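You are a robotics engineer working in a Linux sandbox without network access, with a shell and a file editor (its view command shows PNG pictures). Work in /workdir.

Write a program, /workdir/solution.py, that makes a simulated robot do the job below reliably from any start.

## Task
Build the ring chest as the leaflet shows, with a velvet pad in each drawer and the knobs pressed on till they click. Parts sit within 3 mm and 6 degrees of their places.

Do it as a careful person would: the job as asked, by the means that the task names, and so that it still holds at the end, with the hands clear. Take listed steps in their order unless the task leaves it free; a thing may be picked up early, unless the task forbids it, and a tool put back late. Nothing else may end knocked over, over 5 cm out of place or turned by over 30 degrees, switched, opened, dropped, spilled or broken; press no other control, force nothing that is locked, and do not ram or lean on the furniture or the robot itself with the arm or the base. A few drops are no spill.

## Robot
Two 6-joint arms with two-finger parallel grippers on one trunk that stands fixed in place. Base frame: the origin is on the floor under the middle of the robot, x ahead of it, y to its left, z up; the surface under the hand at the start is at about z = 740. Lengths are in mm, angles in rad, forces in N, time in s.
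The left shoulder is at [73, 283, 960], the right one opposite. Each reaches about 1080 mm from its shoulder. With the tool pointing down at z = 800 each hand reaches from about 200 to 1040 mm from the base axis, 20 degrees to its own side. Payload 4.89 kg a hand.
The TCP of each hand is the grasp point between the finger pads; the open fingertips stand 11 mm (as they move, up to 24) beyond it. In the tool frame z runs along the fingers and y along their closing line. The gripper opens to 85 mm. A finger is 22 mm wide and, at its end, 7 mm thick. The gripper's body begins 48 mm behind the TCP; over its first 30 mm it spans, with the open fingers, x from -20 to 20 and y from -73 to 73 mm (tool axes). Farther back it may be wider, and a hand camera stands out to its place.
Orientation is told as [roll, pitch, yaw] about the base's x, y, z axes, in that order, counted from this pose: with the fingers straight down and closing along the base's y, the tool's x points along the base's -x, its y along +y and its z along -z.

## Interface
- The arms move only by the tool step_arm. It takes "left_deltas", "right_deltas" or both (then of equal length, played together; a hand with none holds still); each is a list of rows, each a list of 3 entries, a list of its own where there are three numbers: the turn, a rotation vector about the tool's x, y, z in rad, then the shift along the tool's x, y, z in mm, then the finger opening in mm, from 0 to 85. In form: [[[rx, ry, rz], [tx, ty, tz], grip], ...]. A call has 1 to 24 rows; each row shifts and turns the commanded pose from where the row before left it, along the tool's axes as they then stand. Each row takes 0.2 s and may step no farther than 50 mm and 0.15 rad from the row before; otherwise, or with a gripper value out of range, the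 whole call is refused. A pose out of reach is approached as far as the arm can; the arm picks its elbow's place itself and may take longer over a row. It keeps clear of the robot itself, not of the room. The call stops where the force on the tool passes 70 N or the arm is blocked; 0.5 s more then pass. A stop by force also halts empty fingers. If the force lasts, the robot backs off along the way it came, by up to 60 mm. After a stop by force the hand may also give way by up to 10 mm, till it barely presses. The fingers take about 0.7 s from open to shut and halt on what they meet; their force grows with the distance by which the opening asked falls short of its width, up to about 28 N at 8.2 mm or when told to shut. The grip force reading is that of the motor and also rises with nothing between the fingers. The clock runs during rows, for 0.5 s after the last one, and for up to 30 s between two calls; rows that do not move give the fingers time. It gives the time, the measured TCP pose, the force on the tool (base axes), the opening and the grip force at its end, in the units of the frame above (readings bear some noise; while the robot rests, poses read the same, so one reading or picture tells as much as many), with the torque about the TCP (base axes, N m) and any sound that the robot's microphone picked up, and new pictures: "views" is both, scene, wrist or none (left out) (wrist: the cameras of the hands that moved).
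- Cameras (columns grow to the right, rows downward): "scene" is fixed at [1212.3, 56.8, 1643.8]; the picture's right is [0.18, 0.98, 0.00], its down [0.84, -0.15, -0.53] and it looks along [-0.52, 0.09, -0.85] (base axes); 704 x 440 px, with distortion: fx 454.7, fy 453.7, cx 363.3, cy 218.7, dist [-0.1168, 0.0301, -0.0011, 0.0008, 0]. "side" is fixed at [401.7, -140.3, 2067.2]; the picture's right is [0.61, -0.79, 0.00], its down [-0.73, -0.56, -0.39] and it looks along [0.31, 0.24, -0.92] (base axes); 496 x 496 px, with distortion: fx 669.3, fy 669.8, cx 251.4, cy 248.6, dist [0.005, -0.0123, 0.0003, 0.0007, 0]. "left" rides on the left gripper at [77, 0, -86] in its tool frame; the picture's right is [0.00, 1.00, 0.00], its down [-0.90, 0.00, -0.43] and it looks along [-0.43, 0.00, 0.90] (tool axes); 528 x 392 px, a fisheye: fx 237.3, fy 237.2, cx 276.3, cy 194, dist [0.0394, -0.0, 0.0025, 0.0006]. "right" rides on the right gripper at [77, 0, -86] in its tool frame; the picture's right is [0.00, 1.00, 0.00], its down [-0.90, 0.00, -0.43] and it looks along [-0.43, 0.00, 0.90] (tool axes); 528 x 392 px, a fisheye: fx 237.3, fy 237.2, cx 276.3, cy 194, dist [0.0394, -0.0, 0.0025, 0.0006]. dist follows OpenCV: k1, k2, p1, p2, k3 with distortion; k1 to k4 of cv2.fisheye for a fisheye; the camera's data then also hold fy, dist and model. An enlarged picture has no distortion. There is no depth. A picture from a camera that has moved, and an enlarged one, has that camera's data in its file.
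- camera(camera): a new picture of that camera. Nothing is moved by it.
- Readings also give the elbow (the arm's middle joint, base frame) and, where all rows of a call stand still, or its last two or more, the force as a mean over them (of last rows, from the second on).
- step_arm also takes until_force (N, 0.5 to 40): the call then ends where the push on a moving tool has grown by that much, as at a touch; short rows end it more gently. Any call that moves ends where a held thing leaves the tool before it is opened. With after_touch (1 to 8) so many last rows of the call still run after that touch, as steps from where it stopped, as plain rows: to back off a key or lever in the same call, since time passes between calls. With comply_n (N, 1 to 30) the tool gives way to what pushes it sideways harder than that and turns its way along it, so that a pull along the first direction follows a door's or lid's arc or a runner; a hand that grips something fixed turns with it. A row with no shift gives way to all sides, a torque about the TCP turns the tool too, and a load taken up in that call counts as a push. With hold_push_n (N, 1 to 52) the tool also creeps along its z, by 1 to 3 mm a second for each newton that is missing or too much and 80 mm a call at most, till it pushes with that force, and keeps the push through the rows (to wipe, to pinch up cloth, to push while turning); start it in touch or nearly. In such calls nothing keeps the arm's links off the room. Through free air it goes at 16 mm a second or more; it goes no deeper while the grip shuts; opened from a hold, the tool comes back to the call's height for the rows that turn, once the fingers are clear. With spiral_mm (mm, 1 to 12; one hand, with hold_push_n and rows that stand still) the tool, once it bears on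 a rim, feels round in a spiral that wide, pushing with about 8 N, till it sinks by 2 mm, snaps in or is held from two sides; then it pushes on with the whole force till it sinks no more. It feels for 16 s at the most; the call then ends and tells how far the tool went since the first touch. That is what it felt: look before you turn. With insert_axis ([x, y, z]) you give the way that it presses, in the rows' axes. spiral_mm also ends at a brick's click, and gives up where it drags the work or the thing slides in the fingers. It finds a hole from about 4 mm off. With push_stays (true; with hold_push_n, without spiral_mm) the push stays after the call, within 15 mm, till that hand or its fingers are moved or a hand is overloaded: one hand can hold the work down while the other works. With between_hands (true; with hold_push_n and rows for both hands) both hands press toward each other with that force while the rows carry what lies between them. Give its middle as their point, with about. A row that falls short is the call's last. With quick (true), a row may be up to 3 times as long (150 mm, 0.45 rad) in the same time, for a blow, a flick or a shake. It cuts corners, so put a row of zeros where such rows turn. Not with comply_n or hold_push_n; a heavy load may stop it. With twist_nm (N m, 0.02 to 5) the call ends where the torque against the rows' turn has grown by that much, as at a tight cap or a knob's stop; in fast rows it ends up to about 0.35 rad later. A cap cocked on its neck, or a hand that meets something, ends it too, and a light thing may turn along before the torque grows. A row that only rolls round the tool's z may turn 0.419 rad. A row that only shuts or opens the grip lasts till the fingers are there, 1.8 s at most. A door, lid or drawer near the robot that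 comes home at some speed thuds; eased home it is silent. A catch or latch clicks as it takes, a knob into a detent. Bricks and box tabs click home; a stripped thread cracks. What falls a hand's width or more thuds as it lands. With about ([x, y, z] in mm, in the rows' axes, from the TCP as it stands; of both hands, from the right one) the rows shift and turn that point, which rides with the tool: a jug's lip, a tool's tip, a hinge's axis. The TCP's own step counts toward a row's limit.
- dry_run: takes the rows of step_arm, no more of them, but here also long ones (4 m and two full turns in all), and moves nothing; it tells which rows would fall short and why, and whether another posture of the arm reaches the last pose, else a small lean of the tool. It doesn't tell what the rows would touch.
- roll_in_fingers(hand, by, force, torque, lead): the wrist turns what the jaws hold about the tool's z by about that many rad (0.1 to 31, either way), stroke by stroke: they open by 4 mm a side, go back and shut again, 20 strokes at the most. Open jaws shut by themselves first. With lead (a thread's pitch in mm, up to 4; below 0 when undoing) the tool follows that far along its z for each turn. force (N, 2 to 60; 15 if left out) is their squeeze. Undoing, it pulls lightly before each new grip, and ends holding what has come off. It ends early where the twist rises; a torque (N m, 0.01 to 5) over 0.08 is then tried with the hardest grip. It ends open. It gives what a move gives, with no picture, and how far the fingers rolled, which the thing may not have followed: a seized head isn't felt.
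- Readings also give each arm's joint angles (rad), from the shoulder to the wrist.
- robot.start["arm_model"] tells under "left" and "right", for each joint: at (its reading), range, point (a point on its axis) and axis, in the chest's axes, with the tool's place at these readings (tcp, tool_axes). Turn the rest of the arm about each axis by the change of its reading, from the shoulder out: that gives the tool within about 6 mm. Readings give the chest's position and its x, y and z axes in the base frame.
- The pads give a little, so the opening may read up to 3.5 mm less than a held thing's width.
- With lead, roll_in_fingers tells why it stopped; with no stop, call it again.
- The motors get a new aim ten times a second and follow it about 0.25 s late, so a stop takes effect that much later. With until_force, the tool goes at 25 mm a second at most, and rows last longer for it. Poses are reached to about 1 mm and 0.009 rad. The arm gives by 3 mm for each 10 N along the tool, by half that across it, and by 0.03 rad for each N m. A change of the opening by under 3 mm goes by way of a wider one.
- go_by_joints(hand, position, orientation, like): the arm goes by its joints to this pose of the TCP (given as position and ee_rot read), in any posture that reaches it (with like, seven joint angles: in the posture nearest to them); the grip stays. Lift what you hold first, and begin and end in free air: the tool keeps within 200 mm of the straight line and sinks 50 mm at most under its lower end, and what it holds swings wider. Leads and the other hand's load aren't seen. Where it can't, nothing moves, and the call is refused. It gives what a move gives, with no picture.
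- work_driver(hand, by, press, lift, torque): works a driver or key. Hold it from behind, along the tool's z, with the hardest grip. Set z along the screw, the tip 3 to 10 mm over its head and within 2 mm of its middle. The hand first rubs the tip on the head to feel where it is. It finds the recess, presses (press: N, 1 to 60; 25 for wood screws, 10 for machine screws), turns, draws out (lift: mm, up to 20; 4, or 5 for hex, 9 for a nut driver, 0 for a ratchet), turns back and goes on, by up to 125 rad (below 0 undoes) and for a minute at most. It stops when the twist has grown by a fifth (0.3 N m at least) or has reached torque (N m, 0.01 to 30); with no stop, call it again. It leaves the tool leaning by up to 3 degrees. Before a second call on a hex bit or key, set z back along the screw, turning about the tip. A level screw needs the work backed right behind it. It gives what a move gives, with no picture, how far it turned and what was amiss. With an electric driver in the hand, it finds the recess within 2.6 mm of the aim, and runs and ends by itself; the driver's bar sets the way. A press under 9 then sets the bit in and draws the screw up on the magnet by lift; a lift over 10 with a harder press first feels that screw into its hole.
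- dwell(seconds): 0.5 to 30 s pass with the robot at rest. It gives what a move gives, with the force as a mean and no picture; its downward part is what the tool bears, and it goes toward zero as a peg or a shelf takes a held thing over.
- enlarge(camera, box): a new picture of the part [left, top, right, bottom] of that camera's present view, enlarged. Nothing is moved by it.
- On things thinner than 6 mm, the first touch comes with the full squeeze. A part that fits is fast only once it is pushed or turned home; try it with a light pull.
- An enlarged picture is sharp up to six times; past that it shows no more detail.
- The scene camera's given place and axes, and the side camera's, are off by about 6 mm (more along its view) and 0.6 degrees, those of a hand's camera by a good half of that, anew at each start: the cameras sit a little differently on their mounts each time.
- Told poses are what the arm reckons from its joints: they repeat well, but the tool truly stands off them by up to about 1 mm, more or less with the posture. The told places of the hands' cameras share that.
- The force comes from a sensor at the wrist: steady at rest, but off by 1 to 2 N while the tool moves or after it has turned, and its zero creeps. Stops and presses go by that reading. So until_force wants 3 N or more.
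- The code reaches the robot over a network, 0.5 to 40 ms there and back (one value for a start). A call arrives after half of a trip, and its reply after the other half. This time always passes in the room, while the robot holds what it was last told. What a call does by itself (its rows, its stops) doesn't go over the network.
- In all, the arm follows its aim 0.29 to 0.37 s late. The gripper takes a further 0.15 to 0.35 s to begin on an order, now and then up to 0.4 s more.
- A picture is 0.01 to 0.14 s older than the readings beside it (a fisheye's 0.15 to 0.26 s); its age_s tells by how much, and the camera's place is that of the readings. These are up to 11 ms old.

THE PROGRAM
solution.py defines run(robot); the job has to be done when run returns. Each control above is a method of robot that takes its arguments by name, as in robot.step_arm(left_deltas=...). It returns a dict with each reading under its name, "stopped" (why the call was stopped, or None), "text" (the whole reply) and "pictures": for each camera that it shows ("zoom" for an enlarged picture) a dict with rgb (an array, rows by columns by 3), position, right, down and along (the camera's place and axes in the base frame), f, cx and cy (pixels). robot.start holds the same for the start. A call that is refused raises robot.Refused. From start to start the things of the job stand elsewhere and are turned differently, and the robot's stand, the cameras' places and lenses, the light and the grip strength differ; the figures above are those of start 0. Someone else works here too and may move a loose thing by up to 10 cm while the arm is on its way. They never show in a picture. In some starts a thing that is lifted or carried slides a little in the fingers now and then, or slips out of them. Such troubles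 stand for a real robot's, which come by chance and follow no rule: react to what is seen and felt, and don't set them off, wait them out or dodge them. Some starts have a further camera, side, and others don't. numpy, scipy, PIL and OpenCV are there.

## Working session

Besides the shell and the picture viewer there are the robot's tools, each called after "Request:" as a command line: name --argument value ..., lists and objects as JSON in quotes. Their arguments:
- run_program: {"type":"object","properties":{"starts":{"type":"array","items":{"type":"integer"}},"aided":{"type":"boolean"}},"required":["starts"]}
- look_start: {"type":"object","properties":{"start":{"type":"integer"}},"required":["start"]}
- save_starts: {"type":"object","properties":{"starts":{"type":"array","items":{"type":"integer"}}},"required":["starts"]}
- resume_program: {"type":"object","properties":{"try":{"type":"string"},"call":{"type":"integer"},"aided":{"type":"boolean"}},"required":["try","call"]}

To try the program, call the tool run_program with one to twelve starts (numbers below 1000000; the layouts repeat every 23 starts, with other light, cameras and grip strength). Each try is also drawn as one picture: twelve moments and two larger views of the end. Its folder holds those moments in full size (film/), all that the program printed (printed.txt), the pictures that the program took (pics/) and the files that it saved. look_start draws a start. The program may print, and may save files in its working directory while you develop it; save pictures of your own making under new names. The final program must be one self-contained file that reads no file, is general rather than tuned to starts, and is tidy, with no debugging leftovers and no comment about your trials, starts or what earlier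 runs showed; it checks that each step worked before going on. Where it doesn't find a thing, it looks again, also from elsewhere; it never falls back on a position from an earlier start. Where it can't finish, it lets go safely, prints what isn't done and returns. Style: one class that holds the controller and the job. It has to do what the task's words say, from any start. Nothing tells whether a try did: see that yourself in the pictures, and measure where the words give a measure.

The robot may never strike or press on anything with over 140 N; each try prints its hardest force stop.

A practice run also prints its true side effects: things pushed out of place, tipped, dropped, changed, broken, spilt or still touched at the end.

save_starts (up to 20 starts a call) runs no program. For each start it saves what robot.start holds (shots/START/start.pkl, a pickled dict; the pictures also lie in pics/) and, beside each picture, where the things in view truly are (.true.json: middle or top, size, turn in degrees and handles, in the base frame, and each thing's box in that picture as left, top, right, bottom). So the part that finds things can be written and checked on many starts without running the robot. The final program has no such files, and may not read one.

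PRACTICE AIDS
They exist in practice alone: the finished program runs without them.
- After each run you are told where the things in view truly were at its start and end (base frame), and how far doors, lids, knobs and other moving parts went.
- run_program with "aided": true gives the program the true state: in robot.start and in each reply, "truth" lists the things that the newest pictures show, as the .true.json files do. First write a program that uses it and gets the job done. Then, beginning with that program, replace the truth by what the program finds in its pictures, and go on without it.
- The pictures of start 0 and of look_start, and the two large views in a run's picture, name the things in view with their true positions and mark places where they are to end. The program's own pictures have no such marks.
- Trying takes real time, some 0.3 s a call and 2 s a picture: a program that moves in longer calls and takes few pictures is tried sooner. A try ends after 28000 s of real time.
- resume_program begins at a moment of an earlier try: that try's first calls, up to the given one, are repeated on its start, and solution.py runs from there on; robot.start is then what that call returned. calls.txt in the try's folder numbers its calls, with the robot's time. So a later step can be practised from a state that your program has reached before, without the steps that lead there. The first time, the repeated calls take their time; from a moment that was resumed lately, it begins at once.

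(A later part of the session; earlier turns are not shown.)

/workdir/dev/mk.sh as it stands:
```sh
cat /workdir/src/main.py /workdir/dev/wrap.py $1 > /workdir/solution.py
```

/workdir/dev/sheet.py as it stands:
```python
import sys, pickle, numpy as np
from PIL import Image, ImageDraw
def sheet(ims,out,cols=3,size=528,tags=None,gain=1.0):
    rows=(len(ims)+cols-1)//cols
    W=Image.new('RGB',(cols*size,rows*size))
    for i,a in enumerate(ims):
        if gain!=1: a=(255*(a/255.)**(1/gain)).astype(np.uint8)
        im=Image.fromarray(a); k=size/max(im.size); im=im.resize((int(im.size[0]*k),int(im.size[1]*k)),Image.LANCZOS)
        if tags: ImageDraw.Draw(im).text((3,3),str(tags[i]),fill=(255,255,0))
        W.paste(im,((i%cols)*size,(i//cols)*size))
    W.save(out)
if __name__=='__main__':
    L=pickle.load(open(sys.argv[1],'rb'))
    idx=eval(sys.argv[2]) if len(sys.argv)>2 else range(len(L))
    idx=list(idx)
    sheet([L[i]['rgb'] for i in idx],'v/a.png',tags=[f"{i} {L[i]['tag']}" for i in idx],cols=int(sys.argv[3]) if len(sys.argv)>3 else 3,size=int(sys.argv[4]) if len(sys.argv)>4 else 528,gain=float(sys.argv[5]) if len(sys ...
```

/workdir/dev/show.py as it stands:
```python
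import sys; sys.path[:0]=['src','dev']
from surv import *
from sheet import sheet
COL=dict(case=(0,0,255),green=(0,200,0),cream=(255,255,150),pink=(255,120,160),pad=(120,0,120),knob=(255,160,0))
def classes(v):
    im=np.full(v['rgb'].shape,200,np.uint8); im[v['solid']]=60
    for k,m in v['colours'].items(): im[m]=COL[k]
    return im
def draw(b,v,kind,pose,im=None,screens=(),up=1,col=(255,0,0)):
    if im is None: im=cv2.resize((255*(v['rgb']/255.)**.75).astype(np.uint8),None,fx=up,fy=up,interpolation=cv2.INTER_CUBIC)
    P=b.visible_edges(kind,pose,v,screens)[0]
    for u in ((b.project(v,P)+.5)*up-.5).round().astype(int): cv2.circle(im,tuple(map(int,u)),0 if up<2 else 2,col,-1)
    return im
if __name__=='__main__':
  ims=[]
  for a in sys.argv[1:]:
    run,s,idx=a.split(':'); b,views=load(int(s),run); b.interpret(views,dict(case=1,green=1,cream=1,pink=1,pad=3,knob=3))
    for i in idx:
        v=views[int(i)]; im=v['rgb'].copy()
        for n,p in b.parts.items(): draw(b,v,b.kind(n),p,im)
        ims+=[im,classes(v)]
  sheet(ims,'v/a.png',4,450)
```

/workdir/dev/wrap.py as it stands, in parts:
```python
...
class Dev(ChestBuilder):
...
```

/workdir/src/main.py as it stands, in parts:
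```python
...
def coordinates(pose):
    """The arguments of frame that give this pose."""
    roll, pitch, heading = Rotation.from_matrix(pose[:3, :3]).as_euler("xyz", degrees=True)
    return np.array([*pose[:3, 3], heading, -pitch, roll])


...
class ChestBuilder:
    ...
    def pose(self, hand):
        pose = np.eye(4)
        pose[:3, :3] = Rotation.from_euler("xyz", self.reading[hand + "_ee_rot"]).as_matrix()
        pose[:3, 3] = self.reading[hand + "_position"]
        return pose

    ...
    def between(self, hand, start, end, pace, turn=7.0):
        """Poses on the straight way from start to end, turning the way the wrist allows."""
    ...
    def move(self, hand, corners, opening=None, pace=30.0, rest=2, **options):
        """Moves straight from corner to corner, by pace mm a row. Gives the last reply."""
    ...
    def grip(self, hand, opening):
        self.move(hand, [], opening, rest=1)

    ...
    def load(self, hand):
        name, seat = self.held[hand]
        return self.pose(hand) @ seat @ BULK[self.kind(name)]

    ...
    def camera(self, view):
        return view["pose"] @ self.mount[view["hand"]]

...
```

```bash
cd /workdir && grep -v "^ *$" runs/020_start38/printed.txt | cut -c1-260 | grep -B9 -A3 "slipped";  grep -v "^ *$" runs/020_start35/printed.txt | cut -c1-220 | grep -B62 -A8 "doesn't click"
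```

```text
#185 t=401.1   fit51 knob [52] match 0.29 d [-0.28 -0.03  0.23] [ 0. -0. -0.]
#185 t=401.1   proud 0.2 green
#195 t=423.9 survey [53, 56] case(803,-0,-14) pink(900,193,3) pad0(671,-342,-34) knob0(808,-83,-0) knob1(859,-72,0) knob2(971,-96,-0) min 0.84 
#195 t=423.9 ===== the pad in the pink drawer 689
#195 t=423.9 pick left pad 0 [ 662.86 -336.53  775.1   -34.     24.      0.  ]
#199 t=437.0   fit53 pad 0 [57] match 0.78 d [-0.36 -1.63  0.63] [-0.   -0.   -0.38]
#201 t=440.3    touch left short [-0.07  0.39 -1.03] F [0.6, 0.4, 0.2] False 
#203 t=443.2     lifted, width 18.0 True
   #205 t=453.0 step_arm STOP heard: thud | stopped in row 17 (left hand): the held thing left the tool; the commanded pose is now the measured one
Trouble: the pad 0 slipped out of the fingers
#215 t=471.8 survey [58, 61] case(802,-1,-14) pink(900,192,4) pad0(909,124,-2) knob0(858,-73,-0) knob1(808,-83,0) knob2(972,-94,-0) min 0.85 
#215 t=471.8 ===== the pad in the pink drawer 746
#215 t=471.8 pick left pad 0 [908.81 123.7  773.09  -1.91   0.    -0.  ]
#346 t=817.4 ===== the knob on the cream drawer 1265
#349 t=828.1   fit99 case [95] match 0.79 d [-0.96  0.   -0.01] [-0.02  0.1   0.11]
#349 t=828.1   fit100 pink [95] match 0.63 d [-0.26 -0.14  0.15] [-0.    0.    0.08]
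#349 t=828.1   fit101 knob [95] match 0.03 d [ 0.3   0.05 -0.19] [-0.  0.  0.]
#349 t=828.1   proud 0.3 pink
#349 t=828.1   fit102 cream [95] match 0.78 d [-0.29 -0.56  0.18] [0.   0.   0.11]
#349 t=828.1   fit103 knob [95] match 0.30 d [-0.35 -0.01  0.2 ] [ 0. -0.  0.]
#349 t=828.1   proud 0.3 cream
#349 t=828.1   fit104 green [95] match 0.79 d [-0.14  0.16  0.15] [-0.    0.   -0.03]
#349 t=828.1   fit105 knob [95] match 0.78 d [-0.11  0.01  0.02] [-0.  0. -0.]
#349 t=828.1   proud 0.1 green
#349 t=828.1 pick left knob 1 [687.89 243.4  766.14  60.   -50.    -0.  ]
#352 t=843.8   fit106 knob [96] match 0.86 d [4.47 0.36 0.02] [ 0.  0. -0.]
#352 t=843.8   fit107 knob [96] match 0.48 d [ 3.8  -0.36  0.03] [-0. -0.  0.]
#352 t=843.8   fit108 knob [96] match 0.81 d [-0.    2.23 19.25] [171.89  -0.    -0.  ]
#354 t=853.3    touch left short [ 0.11  0.34 -0.43] F [-0.2, 1.1, -0.5] False 
#356 t=856.3     lifted, width 15.1 True
#360 t=872.7    touch right short [0.5  0.08 1.45] F [0.2, -0.2, 3.0] False [5.5, -1.3, -2.5]
#362 t=876.4   fit109 case [97] match 0.72 d [-0.26  0.26 -0.13] [ 0.   -0.   -0.25]
#362 t=876.4   fit110 cream [97] match 0.65 d [-0.04 -0.56 -0.01] [ 0.   -0.    0.24]
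#363 t=876.4   fit111 knob [98] match 0.62 d [-7.42 -0.22 -1.52] [-0.03  4.69  0.07]
#365 t=885.3   settled 2 [-0.42  0.2   0.35] [ 0.1  -0.1   0.13]
#366 t=885.3   fit112 knob [99] match 0.54 d [-0.4  -0.39  2.31] [-0.06  5.25  0.11]
#368 t=890.6   settled 2 [-0.24  0.07 -0.04] [-0.06  0.05  0.16]
#369 t=890.6   fit113 knob [100] match 0.66 d [-0.09  0.    1.71] [0.04 1.78 0.  ]
#370 t=893.5   settled 1 [-0.14 -0.24 -0.36] [-0.03 -0.07  0.16]
#371 t=893.5   fit114 knob [101] match 0.62 d [-0.06  0.06 -0.18] [ 0.04  0.2  -0.01]
#372 t=895.9    touch left short [-5.19  0.64  7.91] F [0.7, 0.5, 1.5] True [-1.6, -1.9, 15.2]
#375 t=900.1   fit115 case [102] match 0.75 d [ 0.84  0.45 -0.06] [ 0.   -0.   -0.05]
#375 t=900.1   fit116 cream [102] match 0.69 d [ 0.12 -0.65 -0.04] [ 0.   -0.    0.26]
#376 t=900.1   fit117 knob [103] match 0.69 d [1.9  0.02 4.04] [-0.02  0.25 -0.01]
#377 t=906.4   settled 1 [0.07 0.06 1.28] [0.08 0.15 0.07]
#378 t=906.4   fit118 knob [104] match 0.71 d [-1.62 -0.17 -1.68] [-0.01  0.3   0.03]
#380 t=912.3   settled 2 [ 0.4  -0.17 -0.11] [-0.03 -0.12  0.17]
#381 t=912.3   fit119 knob [105] match 0.57 d [-0.17 -0.29 -0.69] [-0.05  0.38  0.08]
#382 t=914.3    touch left short [-6.1   0.71  9.86] F [0.9, 0.4, 1.0] True [-0.3, -3.3, 16.3]
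#385 t=918.3   fit120 case [106] match 0.76 d [0.66 0.06 0.07] [ 0.   -0.   -0.09]
#385 t=918.3   fit121 cream [106] match 0.67 d [ 0.1  -0.64 -0.05] [ 0.   -0.    0.27]
#386 t=918.3   fit122 knob [107] match 0.58 d [0.05 0.23 0.33] [ 0.06 -0.07 -0.05]
#387 t=924.7   settled 1 [ 0.38 -0.26  0.15] [ 0.12 -0.04  0.05]
#388 t=924.7   fit123 knob [108] match 0.62 d [-0.05  0.    0.17] [0.01 0.14 0.  ]
#389 t=926.8    touch left short [-5.93  0.52  9.4 ] F [1.4, 0.1, 1.2] True [-0.5, -3.8, 15.6]
#392 t=931.5   fit124 case [109] match 0.62 d [-2.47 -0.59 -1.17] [ 0.   -0.    0.06]
#392 t=931.5   fit125 cream [109] match 0.52 d [-0.4  -0.06  0.  ] [0. 0. 0.]
#393 t=931.5   fit126 knob [110] match 0.58 d [1.45 0.25 2.47] [ 0.05  1.18 -0.05]
#395 t=940.3   settled 2 [-0.46  0.27  0.65] [-0.07  0.08  0.03]
#396 t=940.3   fit127 knob [111] match 0.80 d [-1.63  0.02 -2.19] [ 0.02 -0.09 -0.  ]
#397 t=943.4   settled 1 [ 0.05 -0.32  0.24] [-0.1  -0.12  0.06]
#398 t=943.4   fit128 knob [112] match 0.54 d [-0.06 -0.29 -0.64] [-0.05  0.08  0.08]
#399 t=945.4    touch left short [-4.4   0.38  8.62] F [1.1, -0.9, 0.6] True [-0.8, -4.3, 16.2]
#402 t=949.6   fit129 case [113] match 0.83 d [3.13 0.87 0.14] [ 0.    0.   -0.01]
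#402 t=949.6   fit130 cream [113] match 0.66 d [-0.15 -0.54 -0.08] [ 0.   -0.    0.23]
#403 t=949.6   fit131 knob [114] match 0.62 d [ 0.12  0.02 -0.05] [ 0.01 -0.48 -0.  ]
#405 t=958.1   settled 2 [ 0.35  0.39 -0.52] [-0.15 -0.17  0.07]
#406 t=958.1   fit132 knob [115] match 0.57 d [-0.1  -0.27 -0.05] [-0.05  0.33  0.07]
#407 t=960.3    touch left short [-5.67  0.59  9.55] F [0.1, 0.1, 2.0] True [-0.7, -4.1, 16.9]
#410 t=964.3   fit133 case [116] match 0.59 d [0.05 0.2  0.01] [ 0.   -0.   -0.01]
#410 t=964.3   fit134 cream [116] match 0.70 d [-0.09 -0.51 -0.07] [ 0.   -0.    0.22]
#411 t=964.3   fit135 knob [117] match 0.58 d [ 0.92 -0.18  5.16] [-0.01  0.34  0.04]
#413 t=973.2   settled 2 [ 0.34 -0.22  2.66] [ 0.06  0.09 -0.09]
#414 t=973.2   fit136 knob [118] match 0.63 d [-0.07  0.03 -0.42] [ 0.01  0.16 -0.01]
#415 t=976.2    touch left short [-2.51  1.92  8.84] F [-4.1, 16.0, 6.1] False [0.1, -8.3, 15.8]
Trouble: the knob doesn't click on the cream drawer
   #417 t=979.5 step_arm STOP stopped in row 5 (right hand): the held thing left the tool; the commanded pose is now the measured one
#420 t=988.9 put left [684.17 237.67 739.75  60.    -0.     0.  ]
#423 t=999.2    touch left short [-3.33 -0.24  4.67] F [1.3, -0.2, 0.8] True 
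#435 t=1020.8 survey [119, 122] case(843,194,-76) knob0(873,-202,0) knob1(682,235,0) min 0.82 
#435 t=1020.8 ===== the knob on the cream drawer 1724
#438 t=1030.8   fit138 case [123] match 0.66 d [-0.3   0.1   0.25] [0.   0.03 0.15]
#438 t=1030.8   fit139 pink [123] match 0.78 d [-1.74 -0.4   0.2 ] [0.   0.01 0.04]
#438 t=1030.8   fit140 knob [123] match 0.09 d [ 0.36  0.03 -0.23] [-0.  0. -0.]
```

```bash
cd /workdir && cat > dev/slips.py <<'E'
import sys,pickle,glob,re; sys.path[:0]=['src','dev']
from main import *
np.set_printoptions(precision=0,suppress=True,linewidth=200)
for d in sorted(glob.glob('runs/'+sys.argv[1])):
    try: L=pickle.load(open(d+'/log.pkl','rb'))
    except Exception: continue
    txt=open(d+'/printed.txt').read()
    for m in re.finditer(r'#(\d+) t=(\S+) step_arm STOP (.*)stopped in row (\d+) \((\w+) hand\): the held thing',txt):
        n=int(m[1]); M=L['moves']; i=max(k for k,r in enumerate(M) if r['n']<n); r=M[i]; h=r['hand']
        if h not in r['held']: continue
        name,seat=r['held'][h]; print(d,name,m[3],'call',n-r['n'],'row',m[4])
        for p in [r['start']]+list(r['corners']): print('    ',coordinates(p@seat),coordinates(p))
        print('   at',coordinates(M[i+1]['start']@seat) if M[i+1]['hand']==h else [coordinates(x['start']@seat) for x in M[i+1:] if x['hand']==h][0])
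E
python3 dev/slips.py '0[12]*'
```

```text
runs/015_start8 pad 0  call 1 row 15
     [ 703. -167.  748.   78.   -0.   -0.] [ 703. -167.  781.   78.   -0.   -0.]
     [ 703. -167.  808.   78.   -0.   -0.] [ 703. -167.  841.   78.   -0.   -0.]
     [ 748. -571.  808.    0.   -0.   -0.] [ 748. -571.  841.    0.   -0.   -0.]
     [ 748. -571.  778.    0.   -0.   -0.] [ 748. -571.  811.    0.   -0.   -0.]
   at [ 719. -319.  809.   49.    0.    0.]
runs/019_start1 pad 0  call 2 row 3
     [850. 476. 774.  17.  -2.  -1.] [846. 475. 814.  18.  24.   0.]
     [700. 465. 849.  17.  -2.  -1.] [697. 464. 889.  18.  24.   0.]
     [731. -53. 849. -30.   0.  -0.] [727. -51. 889. -30.  26.   1.]
     [ 854. -140.  749.  -30.    0.   -0.] [ 850. -137.  789.  -30.   26.    1.]
   at [720. 163. 849. -10.  -1.  -0.]
runs/019_start3 green  call 1 row 1
     [724. 225. 746. -29.   0.  -0.] [701. 238. 771. -29.  25.  -0.]
     [730. 223. 746. -29.   1.  -1.] [706. 237. 770. -28.  26.  -1.]
     [728. 221. 746. -29.   0.   0.] [705. 234. 770. -29.  25.  -0.]
     [733. 219. 746. -29.   0.   0.] [709. 232. 770. -29.  25.  -0.]
   at [724. 226. 747. -29.   0.   0.]
runs/019_start8 pad 1  call 1 row 9
     [ 703. -166.  749.   78.   -0.    0.] [ 703. -166.  782.   78.   -0.    0.]
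     [ 651. -119.  809.   78.   -0.    0.] [ 651. -119.  842.   78.   -0.    0.]
     [635. 439. 809.  21.   0.   0.] [635. 439. 842.  21.   0.   0.]
     [705. 441. 778.  21.   0.   0.] [705. 441. 811.  21.   0.   0.]
   at [652. -96. 809.  76.  -0.  -0.]
runs/020_start29 knob 0 heard: thud, thud, thud |  call 2 row 4
     [ 815. -102.  747.  105.    0.   -0.] [812. -91. 774. 105. -50.  -0.]
     [748.  54. 747. 105.   0.  -0.] [745.  65. 774. 105. -50.  -0.]
     [ 758.   42.  853.   87.   90. -148.] [745.  65. 864. -61.  40.  -0.]
     [ 874.  110.  853.   87.   90. -148.] [862. 133. 864. -61.  40.  -0.]
   at [759.  68. 801.   9.  52.  -0.]
runs/020_start35 pad 0  call 1 row 11
     [ 717. -135.  748.  -18.   -0.   -0.] [ 717. -135.  781.  -18.   -0.   -0.]
     [664. -90. 808. -18.  -0.  -0.] [664. -90. 841. -18.  -0.  -0.]
     [676. 374. 808. -12.  -0.  -0.] [676. 374. 841. -12.  -0.  -0.]
     [746. 369. 785. -12.  -0.  -0.] [746. 369. 818. -12.  -0.  -0.]
   at [666. -33. 808. -18.   0.   0.]
runs/020_start35 pad 0  call 1 row 24
     [668. -93. 748. -18.  -0.  -0.] [668. -93. 781. -18.  -0.  -0.]
     [668. -93. 808. -18.  -0.  -0.] [668. -93. 841. -18.  -0.  -0.]
     [746. 369. 808. -12.  -0.  -0.] [746. 369. 841. -12.  -0.  -0.]
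     [746. 369. 785. -12.  -0.  -0.] [746. 369. 818. -12.  -0.  -0.]
   at [722. 223. 808. -14.   0.  -0.]
runs/020_start35 knob 1  call 2 row 1
     [ 891. -108.  748. -165.   -0.   -0.] [ 881. -111.  774. -165.  -50.   -0.]
     [ 766.  -27.  768. -165.   -0.   -0.] [ 755.  -30.  794. -165.  -50.   -0.]
     [677. 283. 819. -85.  90.  10.] [671. 309. 831. -75.  40.   0.]
     [825. 257. 819. -85.  90.  10.] [818. 282. 831. -75.  40.   0.]
   at [687. 217. 804. -94.  71.   0.]
runs/020_start38 pad 0 heard: thud |  call 2 row 17
     [ 670. -343.  749.  -34.    0.   -0.] [ 662. -338.  784.  -34.   24.   -0.]
     [ 670. -343.  899.  -34.    0.   -0.] [ 662. -338.  934.  -34.   24.   -0.]
     [945. 195. 899.   3.   0.  -0.] [935. 195. 934.   3.  24.  -0.]
     [945. 195. 785.   3.   0.  -0.] [935. 195. 820.   3.  24.  -0.]
   at [944. 193. 900.   3.   0.   0.]
```

```bash
cd /workdir && OMP_NUM_THREADS=1 python3 dev/rep.py '020_start35' 106 108 111 112 114 117 127 135 136
```

```text
(no output)
```

View /workdir/v/a.png

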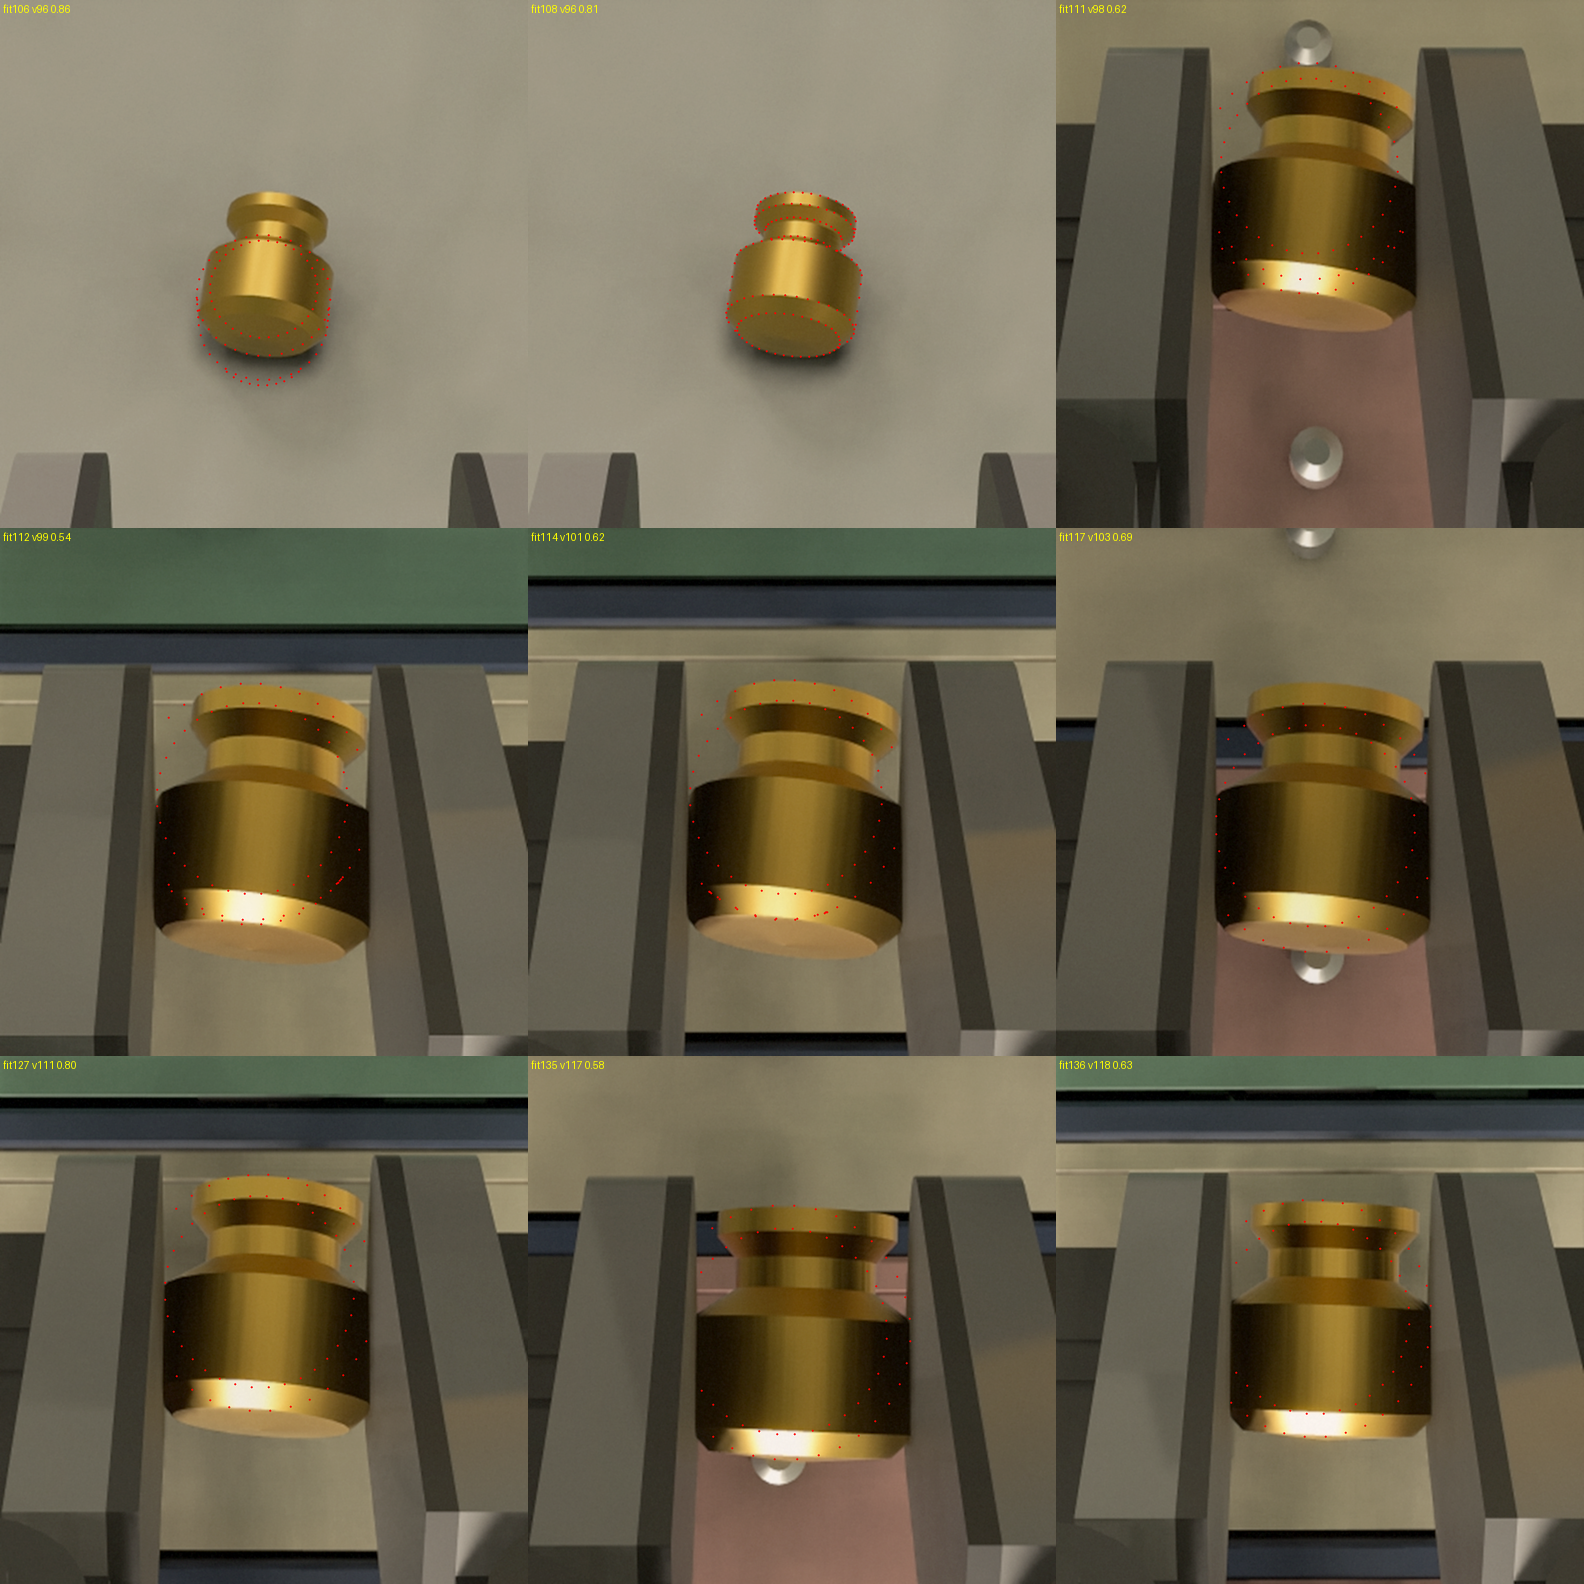

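```bash
cd /workdir && sed -n 352,358p runs/020_start29/calls.txt | cut -c1-250; cat > /tmp/x.py <<'E'
def run(robot):
    L=pickle.load(open('/workdir/runs/020_start29/log.pkl','rb')); now=robot.start; robot.start=L['start']
    d=Dev(robot); d.__dict__.update(L['states'][343]); d.reading.update(now); d.robot.n=353
    r=[m for m in L['moves'] if m['n']==353][0]; h=r['hand']
    d.aim[h]=r['start']; d.held=r['held']; d.parts=r['parts']; d.opening[h]=r['op0']
    try: d.move(h,r['corners'],None,20,rest=3)
    except RuntimeError as e: print(e)
    print(d.reading['text'])
    robot.camera(camera='scene'); robot.camera(camera='left')
    print(robot.dwell(seconds=2)['text'][:300])
E
sh dev/mk.sh /tmp/x.py
```

```text
352 842.0 s step_arm
353 843.6 s step_arm
354 849.1 s step_arm
355 850.3 s step_arm
356 854.4 s step_arm
357 857.6 s step_arm
358 857.6 s enlarge
```

Request:
resume_program --try "020_start29" --call 353

```text
start 29: the program ran to its end; ended at 853 s after 5 calls; force stops 0; side effects: none; picture: runs/021_start29/film.png
truly, at the start (base frame, mm): ring chest case middle [923.0, 65.0, 796.0], turned -107.0 degrees; ring drawer middle [716.0, 213.0, 755.0], turned -85.0 degrees; velvet ring pad middle [739.0, -22.0, 751.0], turned 57.0 degrees; ring drawer middle [906.0, 442.0, 755.0], turned -83.0 degrees; velvet ring pad middle [898.0, -140.0, 751.0], turned 108.0 degrees; ring drawer middle [926.0, 245.0, 755.0], turned -115.0 degrees; velvet ring pad middle [816.0, -256.0, 751.0], turned 167.0 degrees; brass drawer knob middle [815.0, -102.0, 748.0], turned 134.0 degrees; brass drawer knob middle [860.0, -24.0, 748.0], turned 105.0 degrees; brass drawer knob middle [826.0, -38.0, 748.0], turned -175.0 degrees
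truly, at the end (base frame, mm): ring chest case middle [904.0, 56.0, 796.0], turned -151.0 degrees; ring drawer middle [900.0, 62.0, 761.0], turned -151.0 degrees; velvet ring pad middle [902.0, 59.0, 760.0], turned 29.0 degrees; ring drawer middle [900.0, 62.0, 795.0], turned -151.0 degrees; velvet ring pad middle [902.0, 60.0, 794.0], turned 29.0 degrees; ring drawer middle [900.0, 62.0, 830.0], turned -151.0 degrees; velvet ring pad middle [902.0, 60.0, 829.0], turned -151.0 degrees; brass drawer knob middle [734.0, -55.0, 748.0], turned 135.0 degrees; brass drawer knob middle [879.0, 100.0, 761.0], turned -151.0 degrees; brass drawer knob middle [879.0, 101.0, 795.0], turned 29.0 degrees; leaflet middle [1193.0, 159.0, 873.0], turned -98.0 degrees
   #355 t=850.3 step_arm STOP stopped in row 4 (left hand): the held thing left the tool; the commanded pose is now the measured one
the knob 0 slipped out of the fingers
t: 850.3
left_position: [744.8, 65.1, 825.2]
left_ee_rot: [0.0, -0.035, 0.161]
left_force: [-0.2, 0.8, -0.6]
left_torque: [-0.13, 0.04, 0.02]
left_gripper_width: 5.2
left_finger_force: 0.2
left_joint angles: [0.309, 0.813, 0.0, 1.257, 2.103, 1.588, 0.469]
left_elbow: [351.8, 318.9, 1252.0]
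right_position: [598.9, -539.8, 1029.9]
right_ee_rot: [-0.002, -0.003, 0.002]
right_force: [2.6, 2.0, -1.0]
right_torque: [-0.33, 0.54, 0.1]
right_gripper_width: 85.1
right_finger_force: 0.1
right_joint angles: [-0.464, 0.138, 0.0, 1.717, 1.859, 1.571, -0.466]
right_elbow: [114.8, -439.9, 1381.2]
left joints allow a turn about the tool's z of: [3.491, -2.443]
chest position: [-0.4, -0.1, 960.1]
chest axes: [[1.0, 0.0001, 0.0003], [-0.0001, 1.0, 0.0], [-0.0003, 0.0, 1.0]]
stopped in row 4 (left hand): the held thing left the tool; the commanded pose is now the measured one
t: 852.8
left_position: [745.0, 64.8, 825.4]
left_ee_rot: [0.0, -0.035, 0.162]
left_force: [-0.6, 1.6, -0.8]
left_mean force: [-0.84, 1.65, -0.79]
left_torque: [-0.24, -0.03, 0.02]
left_gripper_width: 5.2
left_finger_force: 0.1
left_joint angles: [0.309, 0.813, 0.0, 1.257, 2.101, 1.587, 0.469]
left_
```

```bash
cd /workdir && cat > /tmp/x.py <<'E'
def run(robot):
    L=pickle.load(open('/workdir/runs/020_start29/log.pkl','rb')); now=robot.start; robot.start=L['start']
    d=Dev(robot); d.__dict__.update(L['states'][343]); d.reading.update(now); d.robot.n=353
    r=[m for m in L['moves'] if m['n']==353][0]; h=r['hand']
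    d.aim[h]=r['start']; d.held=r['held']; d.parts=r['parts']; d.opening[h]=r['op0']
    c=r['corners']; P=d.between(h,c[0],c[1],20); print(len(P))
    d.move(h,[c[0],P[13]],None,20,rest=0)
    print(d.reading['t'],coordinates(d.pose(h)))
    for i in range(16):
        p=robot.camera(camera='left'); print(p.get('t'),p.get('left_gripper_width'),p['text'][:100]); time.sleep(0.04)
    print(robot.dwell(seconds=2)['text'][:300])
E
sh dev/mk.sh /tmp/x.py
```

```text
(no output)
```

Request:
resume_program --try "020_start29" --call 353

```text
start 29: the program ran to its end; ended at 853 s after 18 calls; force stops 0; side effects: rc knob0 is still touched; picture: runs/022_start29/film.png
truly, at the start (base frame, mm): ring chest case middle [923.0, 65.0, 796.0], turned -107.0 degrees; ring drawer middle [716.0, 213.0, 755.0], turned -85.0 degrees; velvet ring pad middle [739.0, -22.0, 751.0], turned 57.0 degrees; ring drawer middle [906.0, 442.0, 755.0], turned -83.0 degrees; velvet ring pad middle [898.0, -140.0, 751.0], turned 108.0 degrees; ring drawer middle [926.0, 245.0, 755.0], turned -115.0 degrees; velvet ring pad middle [816.0, -256.0, 751.0], turned 167.0 degrees; brass drawer knob middle [815.0, -102.0, 748.0], turned 134.0 degrees; brass drawer knob middle [860.0, -24.0, 748.0], turned 105.0 degrees; brass drawer knob middle [826.0, -38.0, 748.0], turned -175.0 degrees
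truly, at the end (base frame, mm): ring chest case middle [904.0, 56.0, 796.0], turned -151.0 degrees; ring drawer middle [900.0, 62.0, 761.0], turned -151.0 degrees; ring drawer middle [900.0, 62.0, 795.0], turned -151.0 degrees; ring drawer middle [900.0, 62.0, 830.0], turned -151.0 degrees; brass drawer knob middle [750.0, 67.0, 800.0], turned 58.0 degrees; brass drawer knob middle [879.0, 100.0, 761.0], turned -151.0 degrees; brass drawer knob middle [879.0, 101.0, 795.0], turned 29.0 degrees; leaflet middle [1193.0, 159.0, 873.0], turned -98.0 degrees
27
849.1 [744.7   65.5  820.7   18.68  -3.5    0.  ]
None None taken
None None taken
None None taken
None None taken
None None taken
None None taken
None None taken
None None taken
None None taken
None None taken
None None taken
None None taken
None None taken
None None taken
None None taken
None None taken
t: 852.7
left_position: [744.9, 65.5, 820.8]
left_ee_rot: [-0.002, 0.061, 0.328]
left_force: [-0.7, 1.0, -0.8]
left_mean force: [-0.77, 1.11, -0.96]
left_torque: [-0.17, -0.04, 0.02]
left_gripper_width: 14.8
left_finger_force: 28.6
left_joint angles: [0.291, 0.848, 0.0, 1.183, 1.981, 1.534, 0.618]
l
```

```bash
cd /workdir && cat > /tmp/x.py <<'E'
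def run(robot):
    L=pickle.load(open('/workdir/runs/020_start29/log.pkl','rb')); now=robot.start; robot.start=L['start']
    d=Dev(robot); d.__dict__.update(L['states'][343]); d.reading.update(now); d.robot.n=353
    r=[m for m in L['moves'] if m['n']==353][0]; h=r['hand']
    d.aim[h]=r['start']; d.held=r['held']; d.parts=r['parts']; d.opening[h]=r['op0']
    d.grip(h,12.5); print(d.reading['left_finger_force'],d.reading['left_gripper_width'])
    try: d.move(h,r['corners'],None,20,rest=3)
    except RuntimeError as e: print(e)
    print(coordinates(d.pose(h)),d.reading['left_gripper_width'])
    robot.dwell(seconds=3)
E
sh dev/mk.sh /tmp/x.py
```

```text
(no output)
```

Request:
resume_program --try "020_start29" --call 353

```text
start 29: the program ran to its end; ended at 859 s after 4 calls; force stops 0; side effects: rc knob0 is still touched; picture: runs/023_start29/film.png
truly, at the start (base frame, mm): ring chest case middle [923.0, 65.0, 796.0], turned -107.0 degrees; ring drawer middle [716.0, 213.0, 755.0], turned -85.0 degrees; velvet ring pad middle [739.0, -22.0, 751.0], turned 57.0 degrees; ring drawer middle [906.0, 442.0, 755.0], turned -83.0 degrees; velvet ring pad middle [898.0, -140.0, 751.0], turned 108.0 degrees; ring drawer middle [926.0, 245.0, 755.0], turned -115.0 degrees; velvet ring pad middle [816.0, -256.0, 751.0], turned 167.0 degrees; brass drawer knob middle [815.0, -102.0, 748.0], turned 134.0 degrees; brass drawer knob middle [860.0, -24.0, 748.0], turned 105.0 degrees; brass drawer knob middle [826.0, -38.0, 748.0], turned -175.0 degrees
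truly, at the end (base frame, mm): ring chest case middle [904.0, 56.0, 796.0], turned -151.0 degrees; ring drawer middle [900.0, 62.0, 761.0], turned -151.0 degrees; ring drawer middle [900.0, 62.0, 795.0], turned -151.0 degrees; ring drawer middle [900.0, 62.0, 830.0], turned -151.0 degrees; brass drawer knob middle [870.0, 117.0, 853.0], turned 30.0 degrees; brass drawer knob middle [879.0, 100.0, 761.0], turned -151.0 degrees; brass drawer knob middle [879.0, 101.0, 795.0], turned 29.0 degrees; leaflet middle [1193.0, 159.0, 873.0], turned -98.0 degrees
5.2 14.8
[861.5  133.7  864.   -60.79  40.28  -0.4 ] 14.8
```

```bash
cd /workdir && sed -i "/d.grip(h,12.5)/d; s/r\['corners'\],None,20/r['corners'],12.0,20/" /tmp/x.py && sh dev/mk.sh /tmp/x.py
```

```text
(no output)
```

Request:
resume_program --try "020_start29" --call 353

```text
start 29: the program ran to its end; ended at 858 s after 3 calls; force stops 0; side effects: rc knob0 is still touched; picture: runs/024_start29/film.png
truly, at the start (base frame, mm): ring chest case middle [923.0, 65.0, 796.0], turned -107.0 degrees; ring drawer middle [716.0, 213.0, 755.0], turned -85.0 degrees; velvet ring pad middle [739.0, -22.0, 751.0], turned 57.0 degrees; ring drawer middle [906.0, 442.0, 755.0], turned -83.0 degrees; velvet ring pad middle [898.0, -140.0, 751.0], turned 108.0 degrees; ring drawer middle [926.0, 245.0, 755.0], turned -115.0 degrees; velvet ring pad middle [816.0, -256.0, 751.0], turned 167.0 degrees; brass drawer knob middle [815.0, -102.0, 748.0], turned 134.0 degrees; brass drawer knob middle [860.0, -24.0, 748.0], turned 105.0 degrees; brass drawer knob middle [826.0, -38.0, 748.0], turned -175.0 degrees
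truly, at the end (base frame, mm): ring chest case middle [904.0, 56.0, 796.0], turned -151.0 degrees; ring drawer middle [900.0, 62.0, 761.0], turned -151.0 degrees; ring drawer middle [900.0, 62.0, 795.0], turned -151.0 degrees; ring drawer middle [900.0, 62.0, 830.0], turned -151.0 degrees; brass drawer knob middle [870.0, 117.0, 853.0], turned 30.0 degrees; brass drawer knob middle [879.0, 100.0, 761.0], turned -151.0 degrees; brass drawer knob middle [879.0, 101.0, 795.0], turned 29.0 degrees; leaflet middle [1193.0, 159.0, 873.0], turned -98.0 degrees
[861.3  133.4  863.8  -60.62  40.16  -0.52] 14.8
```

```bash
cd /workdir && grep -v "^ *$" runs/020_start28/printed.txt | cut -c1-200 | grep -B34 -A4 "meets something" | grep -v "drawer \["; echo; grep -v "^ *$" runs/020_start37/printed.txt | cut -c1-220 | grep -B5 -A1 "Trouble"; echo;  grep -v "^ *$" runs/020_start30/printed.txt | cut -c1-220 | grep -B4 -A1 "Trouble"; for s in 27 28 3 34; do echo; grep -v "^ *$" runs/020_start$s/printed.txt | cut -c1-220 | grep -B3 -A1 "closed to"; done
```

```text
#249 t=560.0   fit57 pink [67] match 0.90 d [-0.84 -0.11  0.28] [-0.   -0.   -0.75]
#251 t=563.4    touch left short [ 0.28 -0.3  -0.33] F [0.0, 0.2, 0.0] False 
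#253 t=566.5     lifted, width 58.1 True
#257 t=579.9    touch right short [-0.15 -0.3   0.24] F [0.2, 0.1, 0.2] False [-0.2, 0.3, -0.8]
#259 t=583.5   fit59 case [68] match 1.00 d [ 0.14 -0.18  0.15] [ 0.    0.   -0.05]
#263 t=597.0   settled 4 [-0.14  0.05  0.15] [-0.15 -0.08 -0.16]
#265 t=598.8    touch left short [-38.67  -0.37  18.79] F [0.3, 0.2, -0.3] True [3.0, -0.8, 8.5]
#267 t=600.5   fit62 case [70] match 1.00 d [ 2.16 -0.19  0.18] [0.   0.   0.16]
#274 t=620.9   settled 7 [-0.19 -0.19  0.16] [-0.08 -0.17 -0.13]
#276 t=622.8    touch left short [-40.06  -0.14  19.46] F [0.1, 0.1, -0.3] True [4.1, 0.1, 8.7]
#278 t=624.4   fit65 case [72] match 0.99 d [ 0.4  -0.18  0.26] [-0.   -0.    0.04]
#282 t=637.0   settled 4 [-0.58  0.19  0.33] [-0.12 -0.06 -0.09]
#284 t=639.0    touch left short [-39.16  -0.34  18.38] F [0.2, 0.5, -0.5] True [1.4, -2.1, 9.7]
#286 t=640.6   fit68 case [74] match 0.99 d [ 1.14 -0.42 -0.14] [0.   0.   0.41]
#292 t=660.0   settled 6 [ 0.09  0.35 -0.14] [ 0.04  0.06 -0.02]
#294 t=661.8    touch left short [-38.79  -0.52  18.55] F [0.1, 0.6, -0.3] True [1.7, 0.5, 8.3]
#296 t=663.4   fit71 case [76] match 1.00 d [-0.07  0.27  0.08] [0.   0.   0.11]
#299 t=673.6   settled 3 [ 0.22 -0.04 -0.19] [-0.15 -0.06 -0.16]
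#301 t=675.4    touch left short [-39.91  -0.34  19.09] F [0.1, -0.3, -0.3] True [2.2, 1.0, 8.3]
#303 t=677.1   fit74 case [78] match 0.99 d [ 0.41 -0.22  0.23] [ 0.    0.   -0.27]
#306 t=687.8   settled 3 [-0.58 -0.23  0.2 ] [-0.21 -0.17  0.06]
#308 t=689.6    touch left short [-38.89  -1.23  19.39] F [0.0, -0.2, -0.2] True [3.1, 0.0, 8.4]
Trouble: the pink drawer meets something on its way in
#311 t=697.9 put left [884.03 301.57 740.29  -5.     0.    -0.  ]
#314 t=707.4    touch left short [0.75 0.21 0.42] F [0.4, -0.8, 2.1] False 
#326 t=728.7 survey [80, 83] case(806,-62,-14) pink(886,301,-5) knob0(850,-223,0) knob1(906,-208,0) knob2(964,-379,0) min 0.82 {'pink'}
#326 t=728.7 ===== the pink drawer in the case 1138

#19 t=39.9   fit2 drawer [5] match 0.92 d [ 0.48  0.19 -0.62] [0.01 0.36 0.02]
#19 t=39.9   fit3 drawer [6] match 0.96 d [ 5.73 -3.77  1.45] [-0.36 -0.02  0.03]
#19 t=39.9   fit4 drawer [7] match 0.91 d [ 2.15 -0.22  3.13] [-0.25  0.39  0.08]
#19 t=39.9   mount [-74.03   0.02  84.42] [0.27 1.9  4.54] [-0.26  0.33 -0.03] level 739.84 rms 0.111
#28 t=58.3   fit5 pad [8] match 0.12 d [ 1.72 -0.47 -6.18] [-0.03  0.22  0.06]
Trouble: the pad 0 isn't where it was seen
#38 t=77.4 survey [12, 15] case(919,308,-110) green(681,340,-6) cream(762,506,-11) pink(943,429,10) pad0(739,-172,-53) pad1(736,121,-4) pad2(929,179,-51) knob0(780,245,-0) knob1(744,-1,-0) knob2(860,226,-0) min 0.80 
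--
#157 t=333.6 survey [46, 49] case(801,140,-30) cream(763,505,-82) pink(942,428,10) pad0(737,-169,-52) knob0(780,245,-0) knob1(860,226,0) knob2(744,-1,-0) min 0.56 {'cream'}
#157 t=333.6 ===== the cream drawer in the case 518
#160 t=342.8   fit36 case [50] match 0.93 d [ 0.24 -0.25 -0.06] [0.08 0.03 0.06]
#160 t=342.8 pick left cream [759.   531.46 764.78 -82.33  25.     0.  ]
#162 t=346.7   fit37 cream [51] match 0.26 d [ 0.5  -1.36 -0.03] [ 0.   -0.    0.85]
Trouble: the cream isn't where it was seen
#172 t=366.1 survey [52, 55] case(801,140,-30) cream(763,504,-82) pink(943,428,10) pad0(737,-169,-52) knob0(781,245,-0) knob1(860,226,0) knob2(744,-1,-0) min 0.57 {'cream'}
#172 t=366.1 ===== the cream drawer in the case 563
#175 t=375.0   fit39 case [56] match 0.93 d [0.37 0.06 0.3 ] [ 0.13 -0.01  0.05]
#175 t=375.0 pick left cream [758.89 531.22 764.77 -81.99  25.     0.  ]
#177 t=378.9   fit40 cream [57] match 0.21 d [ 0.04 -1.58 -0.07] [0.   0.   0.46]
Trouble: the cream isn't where it was seen
#187 t=398.3 survey [58, 61] case(801,140,-30) cream(762,505,-11) pink(943,429,10) pad0(738,-169,-52) knob0(781,245,-0) knob1(860,226,-0) knob2(744,-1,-0) min 0.58 {'cream'}

#63 t=131.8 survey [20, 23] case(856,250,177) green(696,292,-7) cream(770,398,-11) pink(983,432,-27) pad0(826,-28,-74) pad1(890,79,-25) knob0(851,-167,-0) knob1(751,-72,0) knob2(968,279,-0) min 0.83 {'green'}
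#63 t=131.8 ===== the green drawer in the case 212
#63 t=131.8 pick left case [855.51 250.19 848.31  -3.43   0.     0.  ]
#66 t=142.1   fit17 case [24] match 0.10 d [8.29 2.22 0.  ] [ 0.    0.   -1.55]
Trouble: the case isn't where it was seen
#76 t=161.3 survey [25, 28] case(863,343,175) green(695,292,-7) cream(769,398,-11) pink(982,432,-27) pad0(825,-27,-74) pad1(890,79,-25) knob0(850,-166,-0) knob1(753,-71,-0) knob2(970,282,-0) min 0.86 {'green'}

#136 t=287.1 pick left pad 0 [ 699.36 -113.34  773.67   11.49   -0.      0.  ]
#139 t=298.4   fit36 pad 0 [40] match 0.87 d [-0.78 -0.97  0.09] [ 0.   -0.    0.46]
#141 t=302.1    touch left short [ 0.42 -0.04 -1.05] F [0.1, 0.4, -0.2] False 
Trouble: the fingers closed to 8 mm on the pad 0
#154 t=326.7 survey [41, 44] case(855,154,-30) cream(867,474,4) pink(894,387,-9) pad0(938,-287,-1) pad1(689,-196,-8) knob0(831,-97,-0) knob1(876,71,0) knob2(631,118,0) min 0.82 

#38 t=80.1 pick left pad 1 [784.76 -59.98 771.95 -86.05   0.     0.  ]
#41 t=91.3   fit10 pad 1 [16] match 0.84 d [ 0.99  0.49 -0.16] [ 0.   -0.    0.06]
#43 t=94.9    touch left short [-0.4   0.42  0.15] F [0.1, -0.3, -0.3] False 
Trouble: the fingers closed to 7 mm on the pad 1
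#56 t=118.7 survey [17, 20] case(862,73,110) green(676,81,6) cream(685,281,-28) pink(885,301,-5) pad0(908,-324,17) pad1(693,-43,-92) pad2(990,55,-77) knob0(850,-223,0) knob1(964,-379,0) knob2(906,-209,-0) min 0.68 

#113 t=238.8 pick left pad 0 [ 791.9  -158.99  774.46   -4.68   12.     -0.  ]
#116 t=250.6   fit27 pad 0 [34] match 0.74 d [-0.74  0.07 -0.15] [-0.    0.   -0.61]
#118 t=254.0    touch left short [-0.23 -0.13  0.72] F [0.6, -0.1, -0.3] False 
Trouble: the fingers closed to 8 mm on the pad 0
#131 t=277.9 survey [35, 38] case(800,180,-30) cream(734,448,-3) pink(848,399,-23) pad0(803,-217,-5) pad1(954,-61,2) knob0(699,-124,0) knob1(683,19,-0) knob2(891,191,0) min 0.86 

#38 t=77.6 pick left pad 2 [902.8  184.57 772.72  51.04   0.    -0.  ]
#41 t=88.4   fit10 pad 2 [16] match 0.82 d [ 0.07 -0.42  0.16] [ 0.    0.   -0.06]
#43 t=92.0    touch left short [ 0.61 -0.06  0.01] F [-0.1, -0.3, 0.1] False 
Trouble: the fingers closed to 8 mm on the pad 2
#56 t=115.7 survey [17, 20] case(896,23,139) green(685,300,-31) cream(701,416,3) pink(881,379,7) pad0(808,-114,-91) pad1(928,-157,-60) pad2(956,190,52) knob0(771,96,0) knob1(733,-78,0) knob2(769,13,-0) min 0.86 
```

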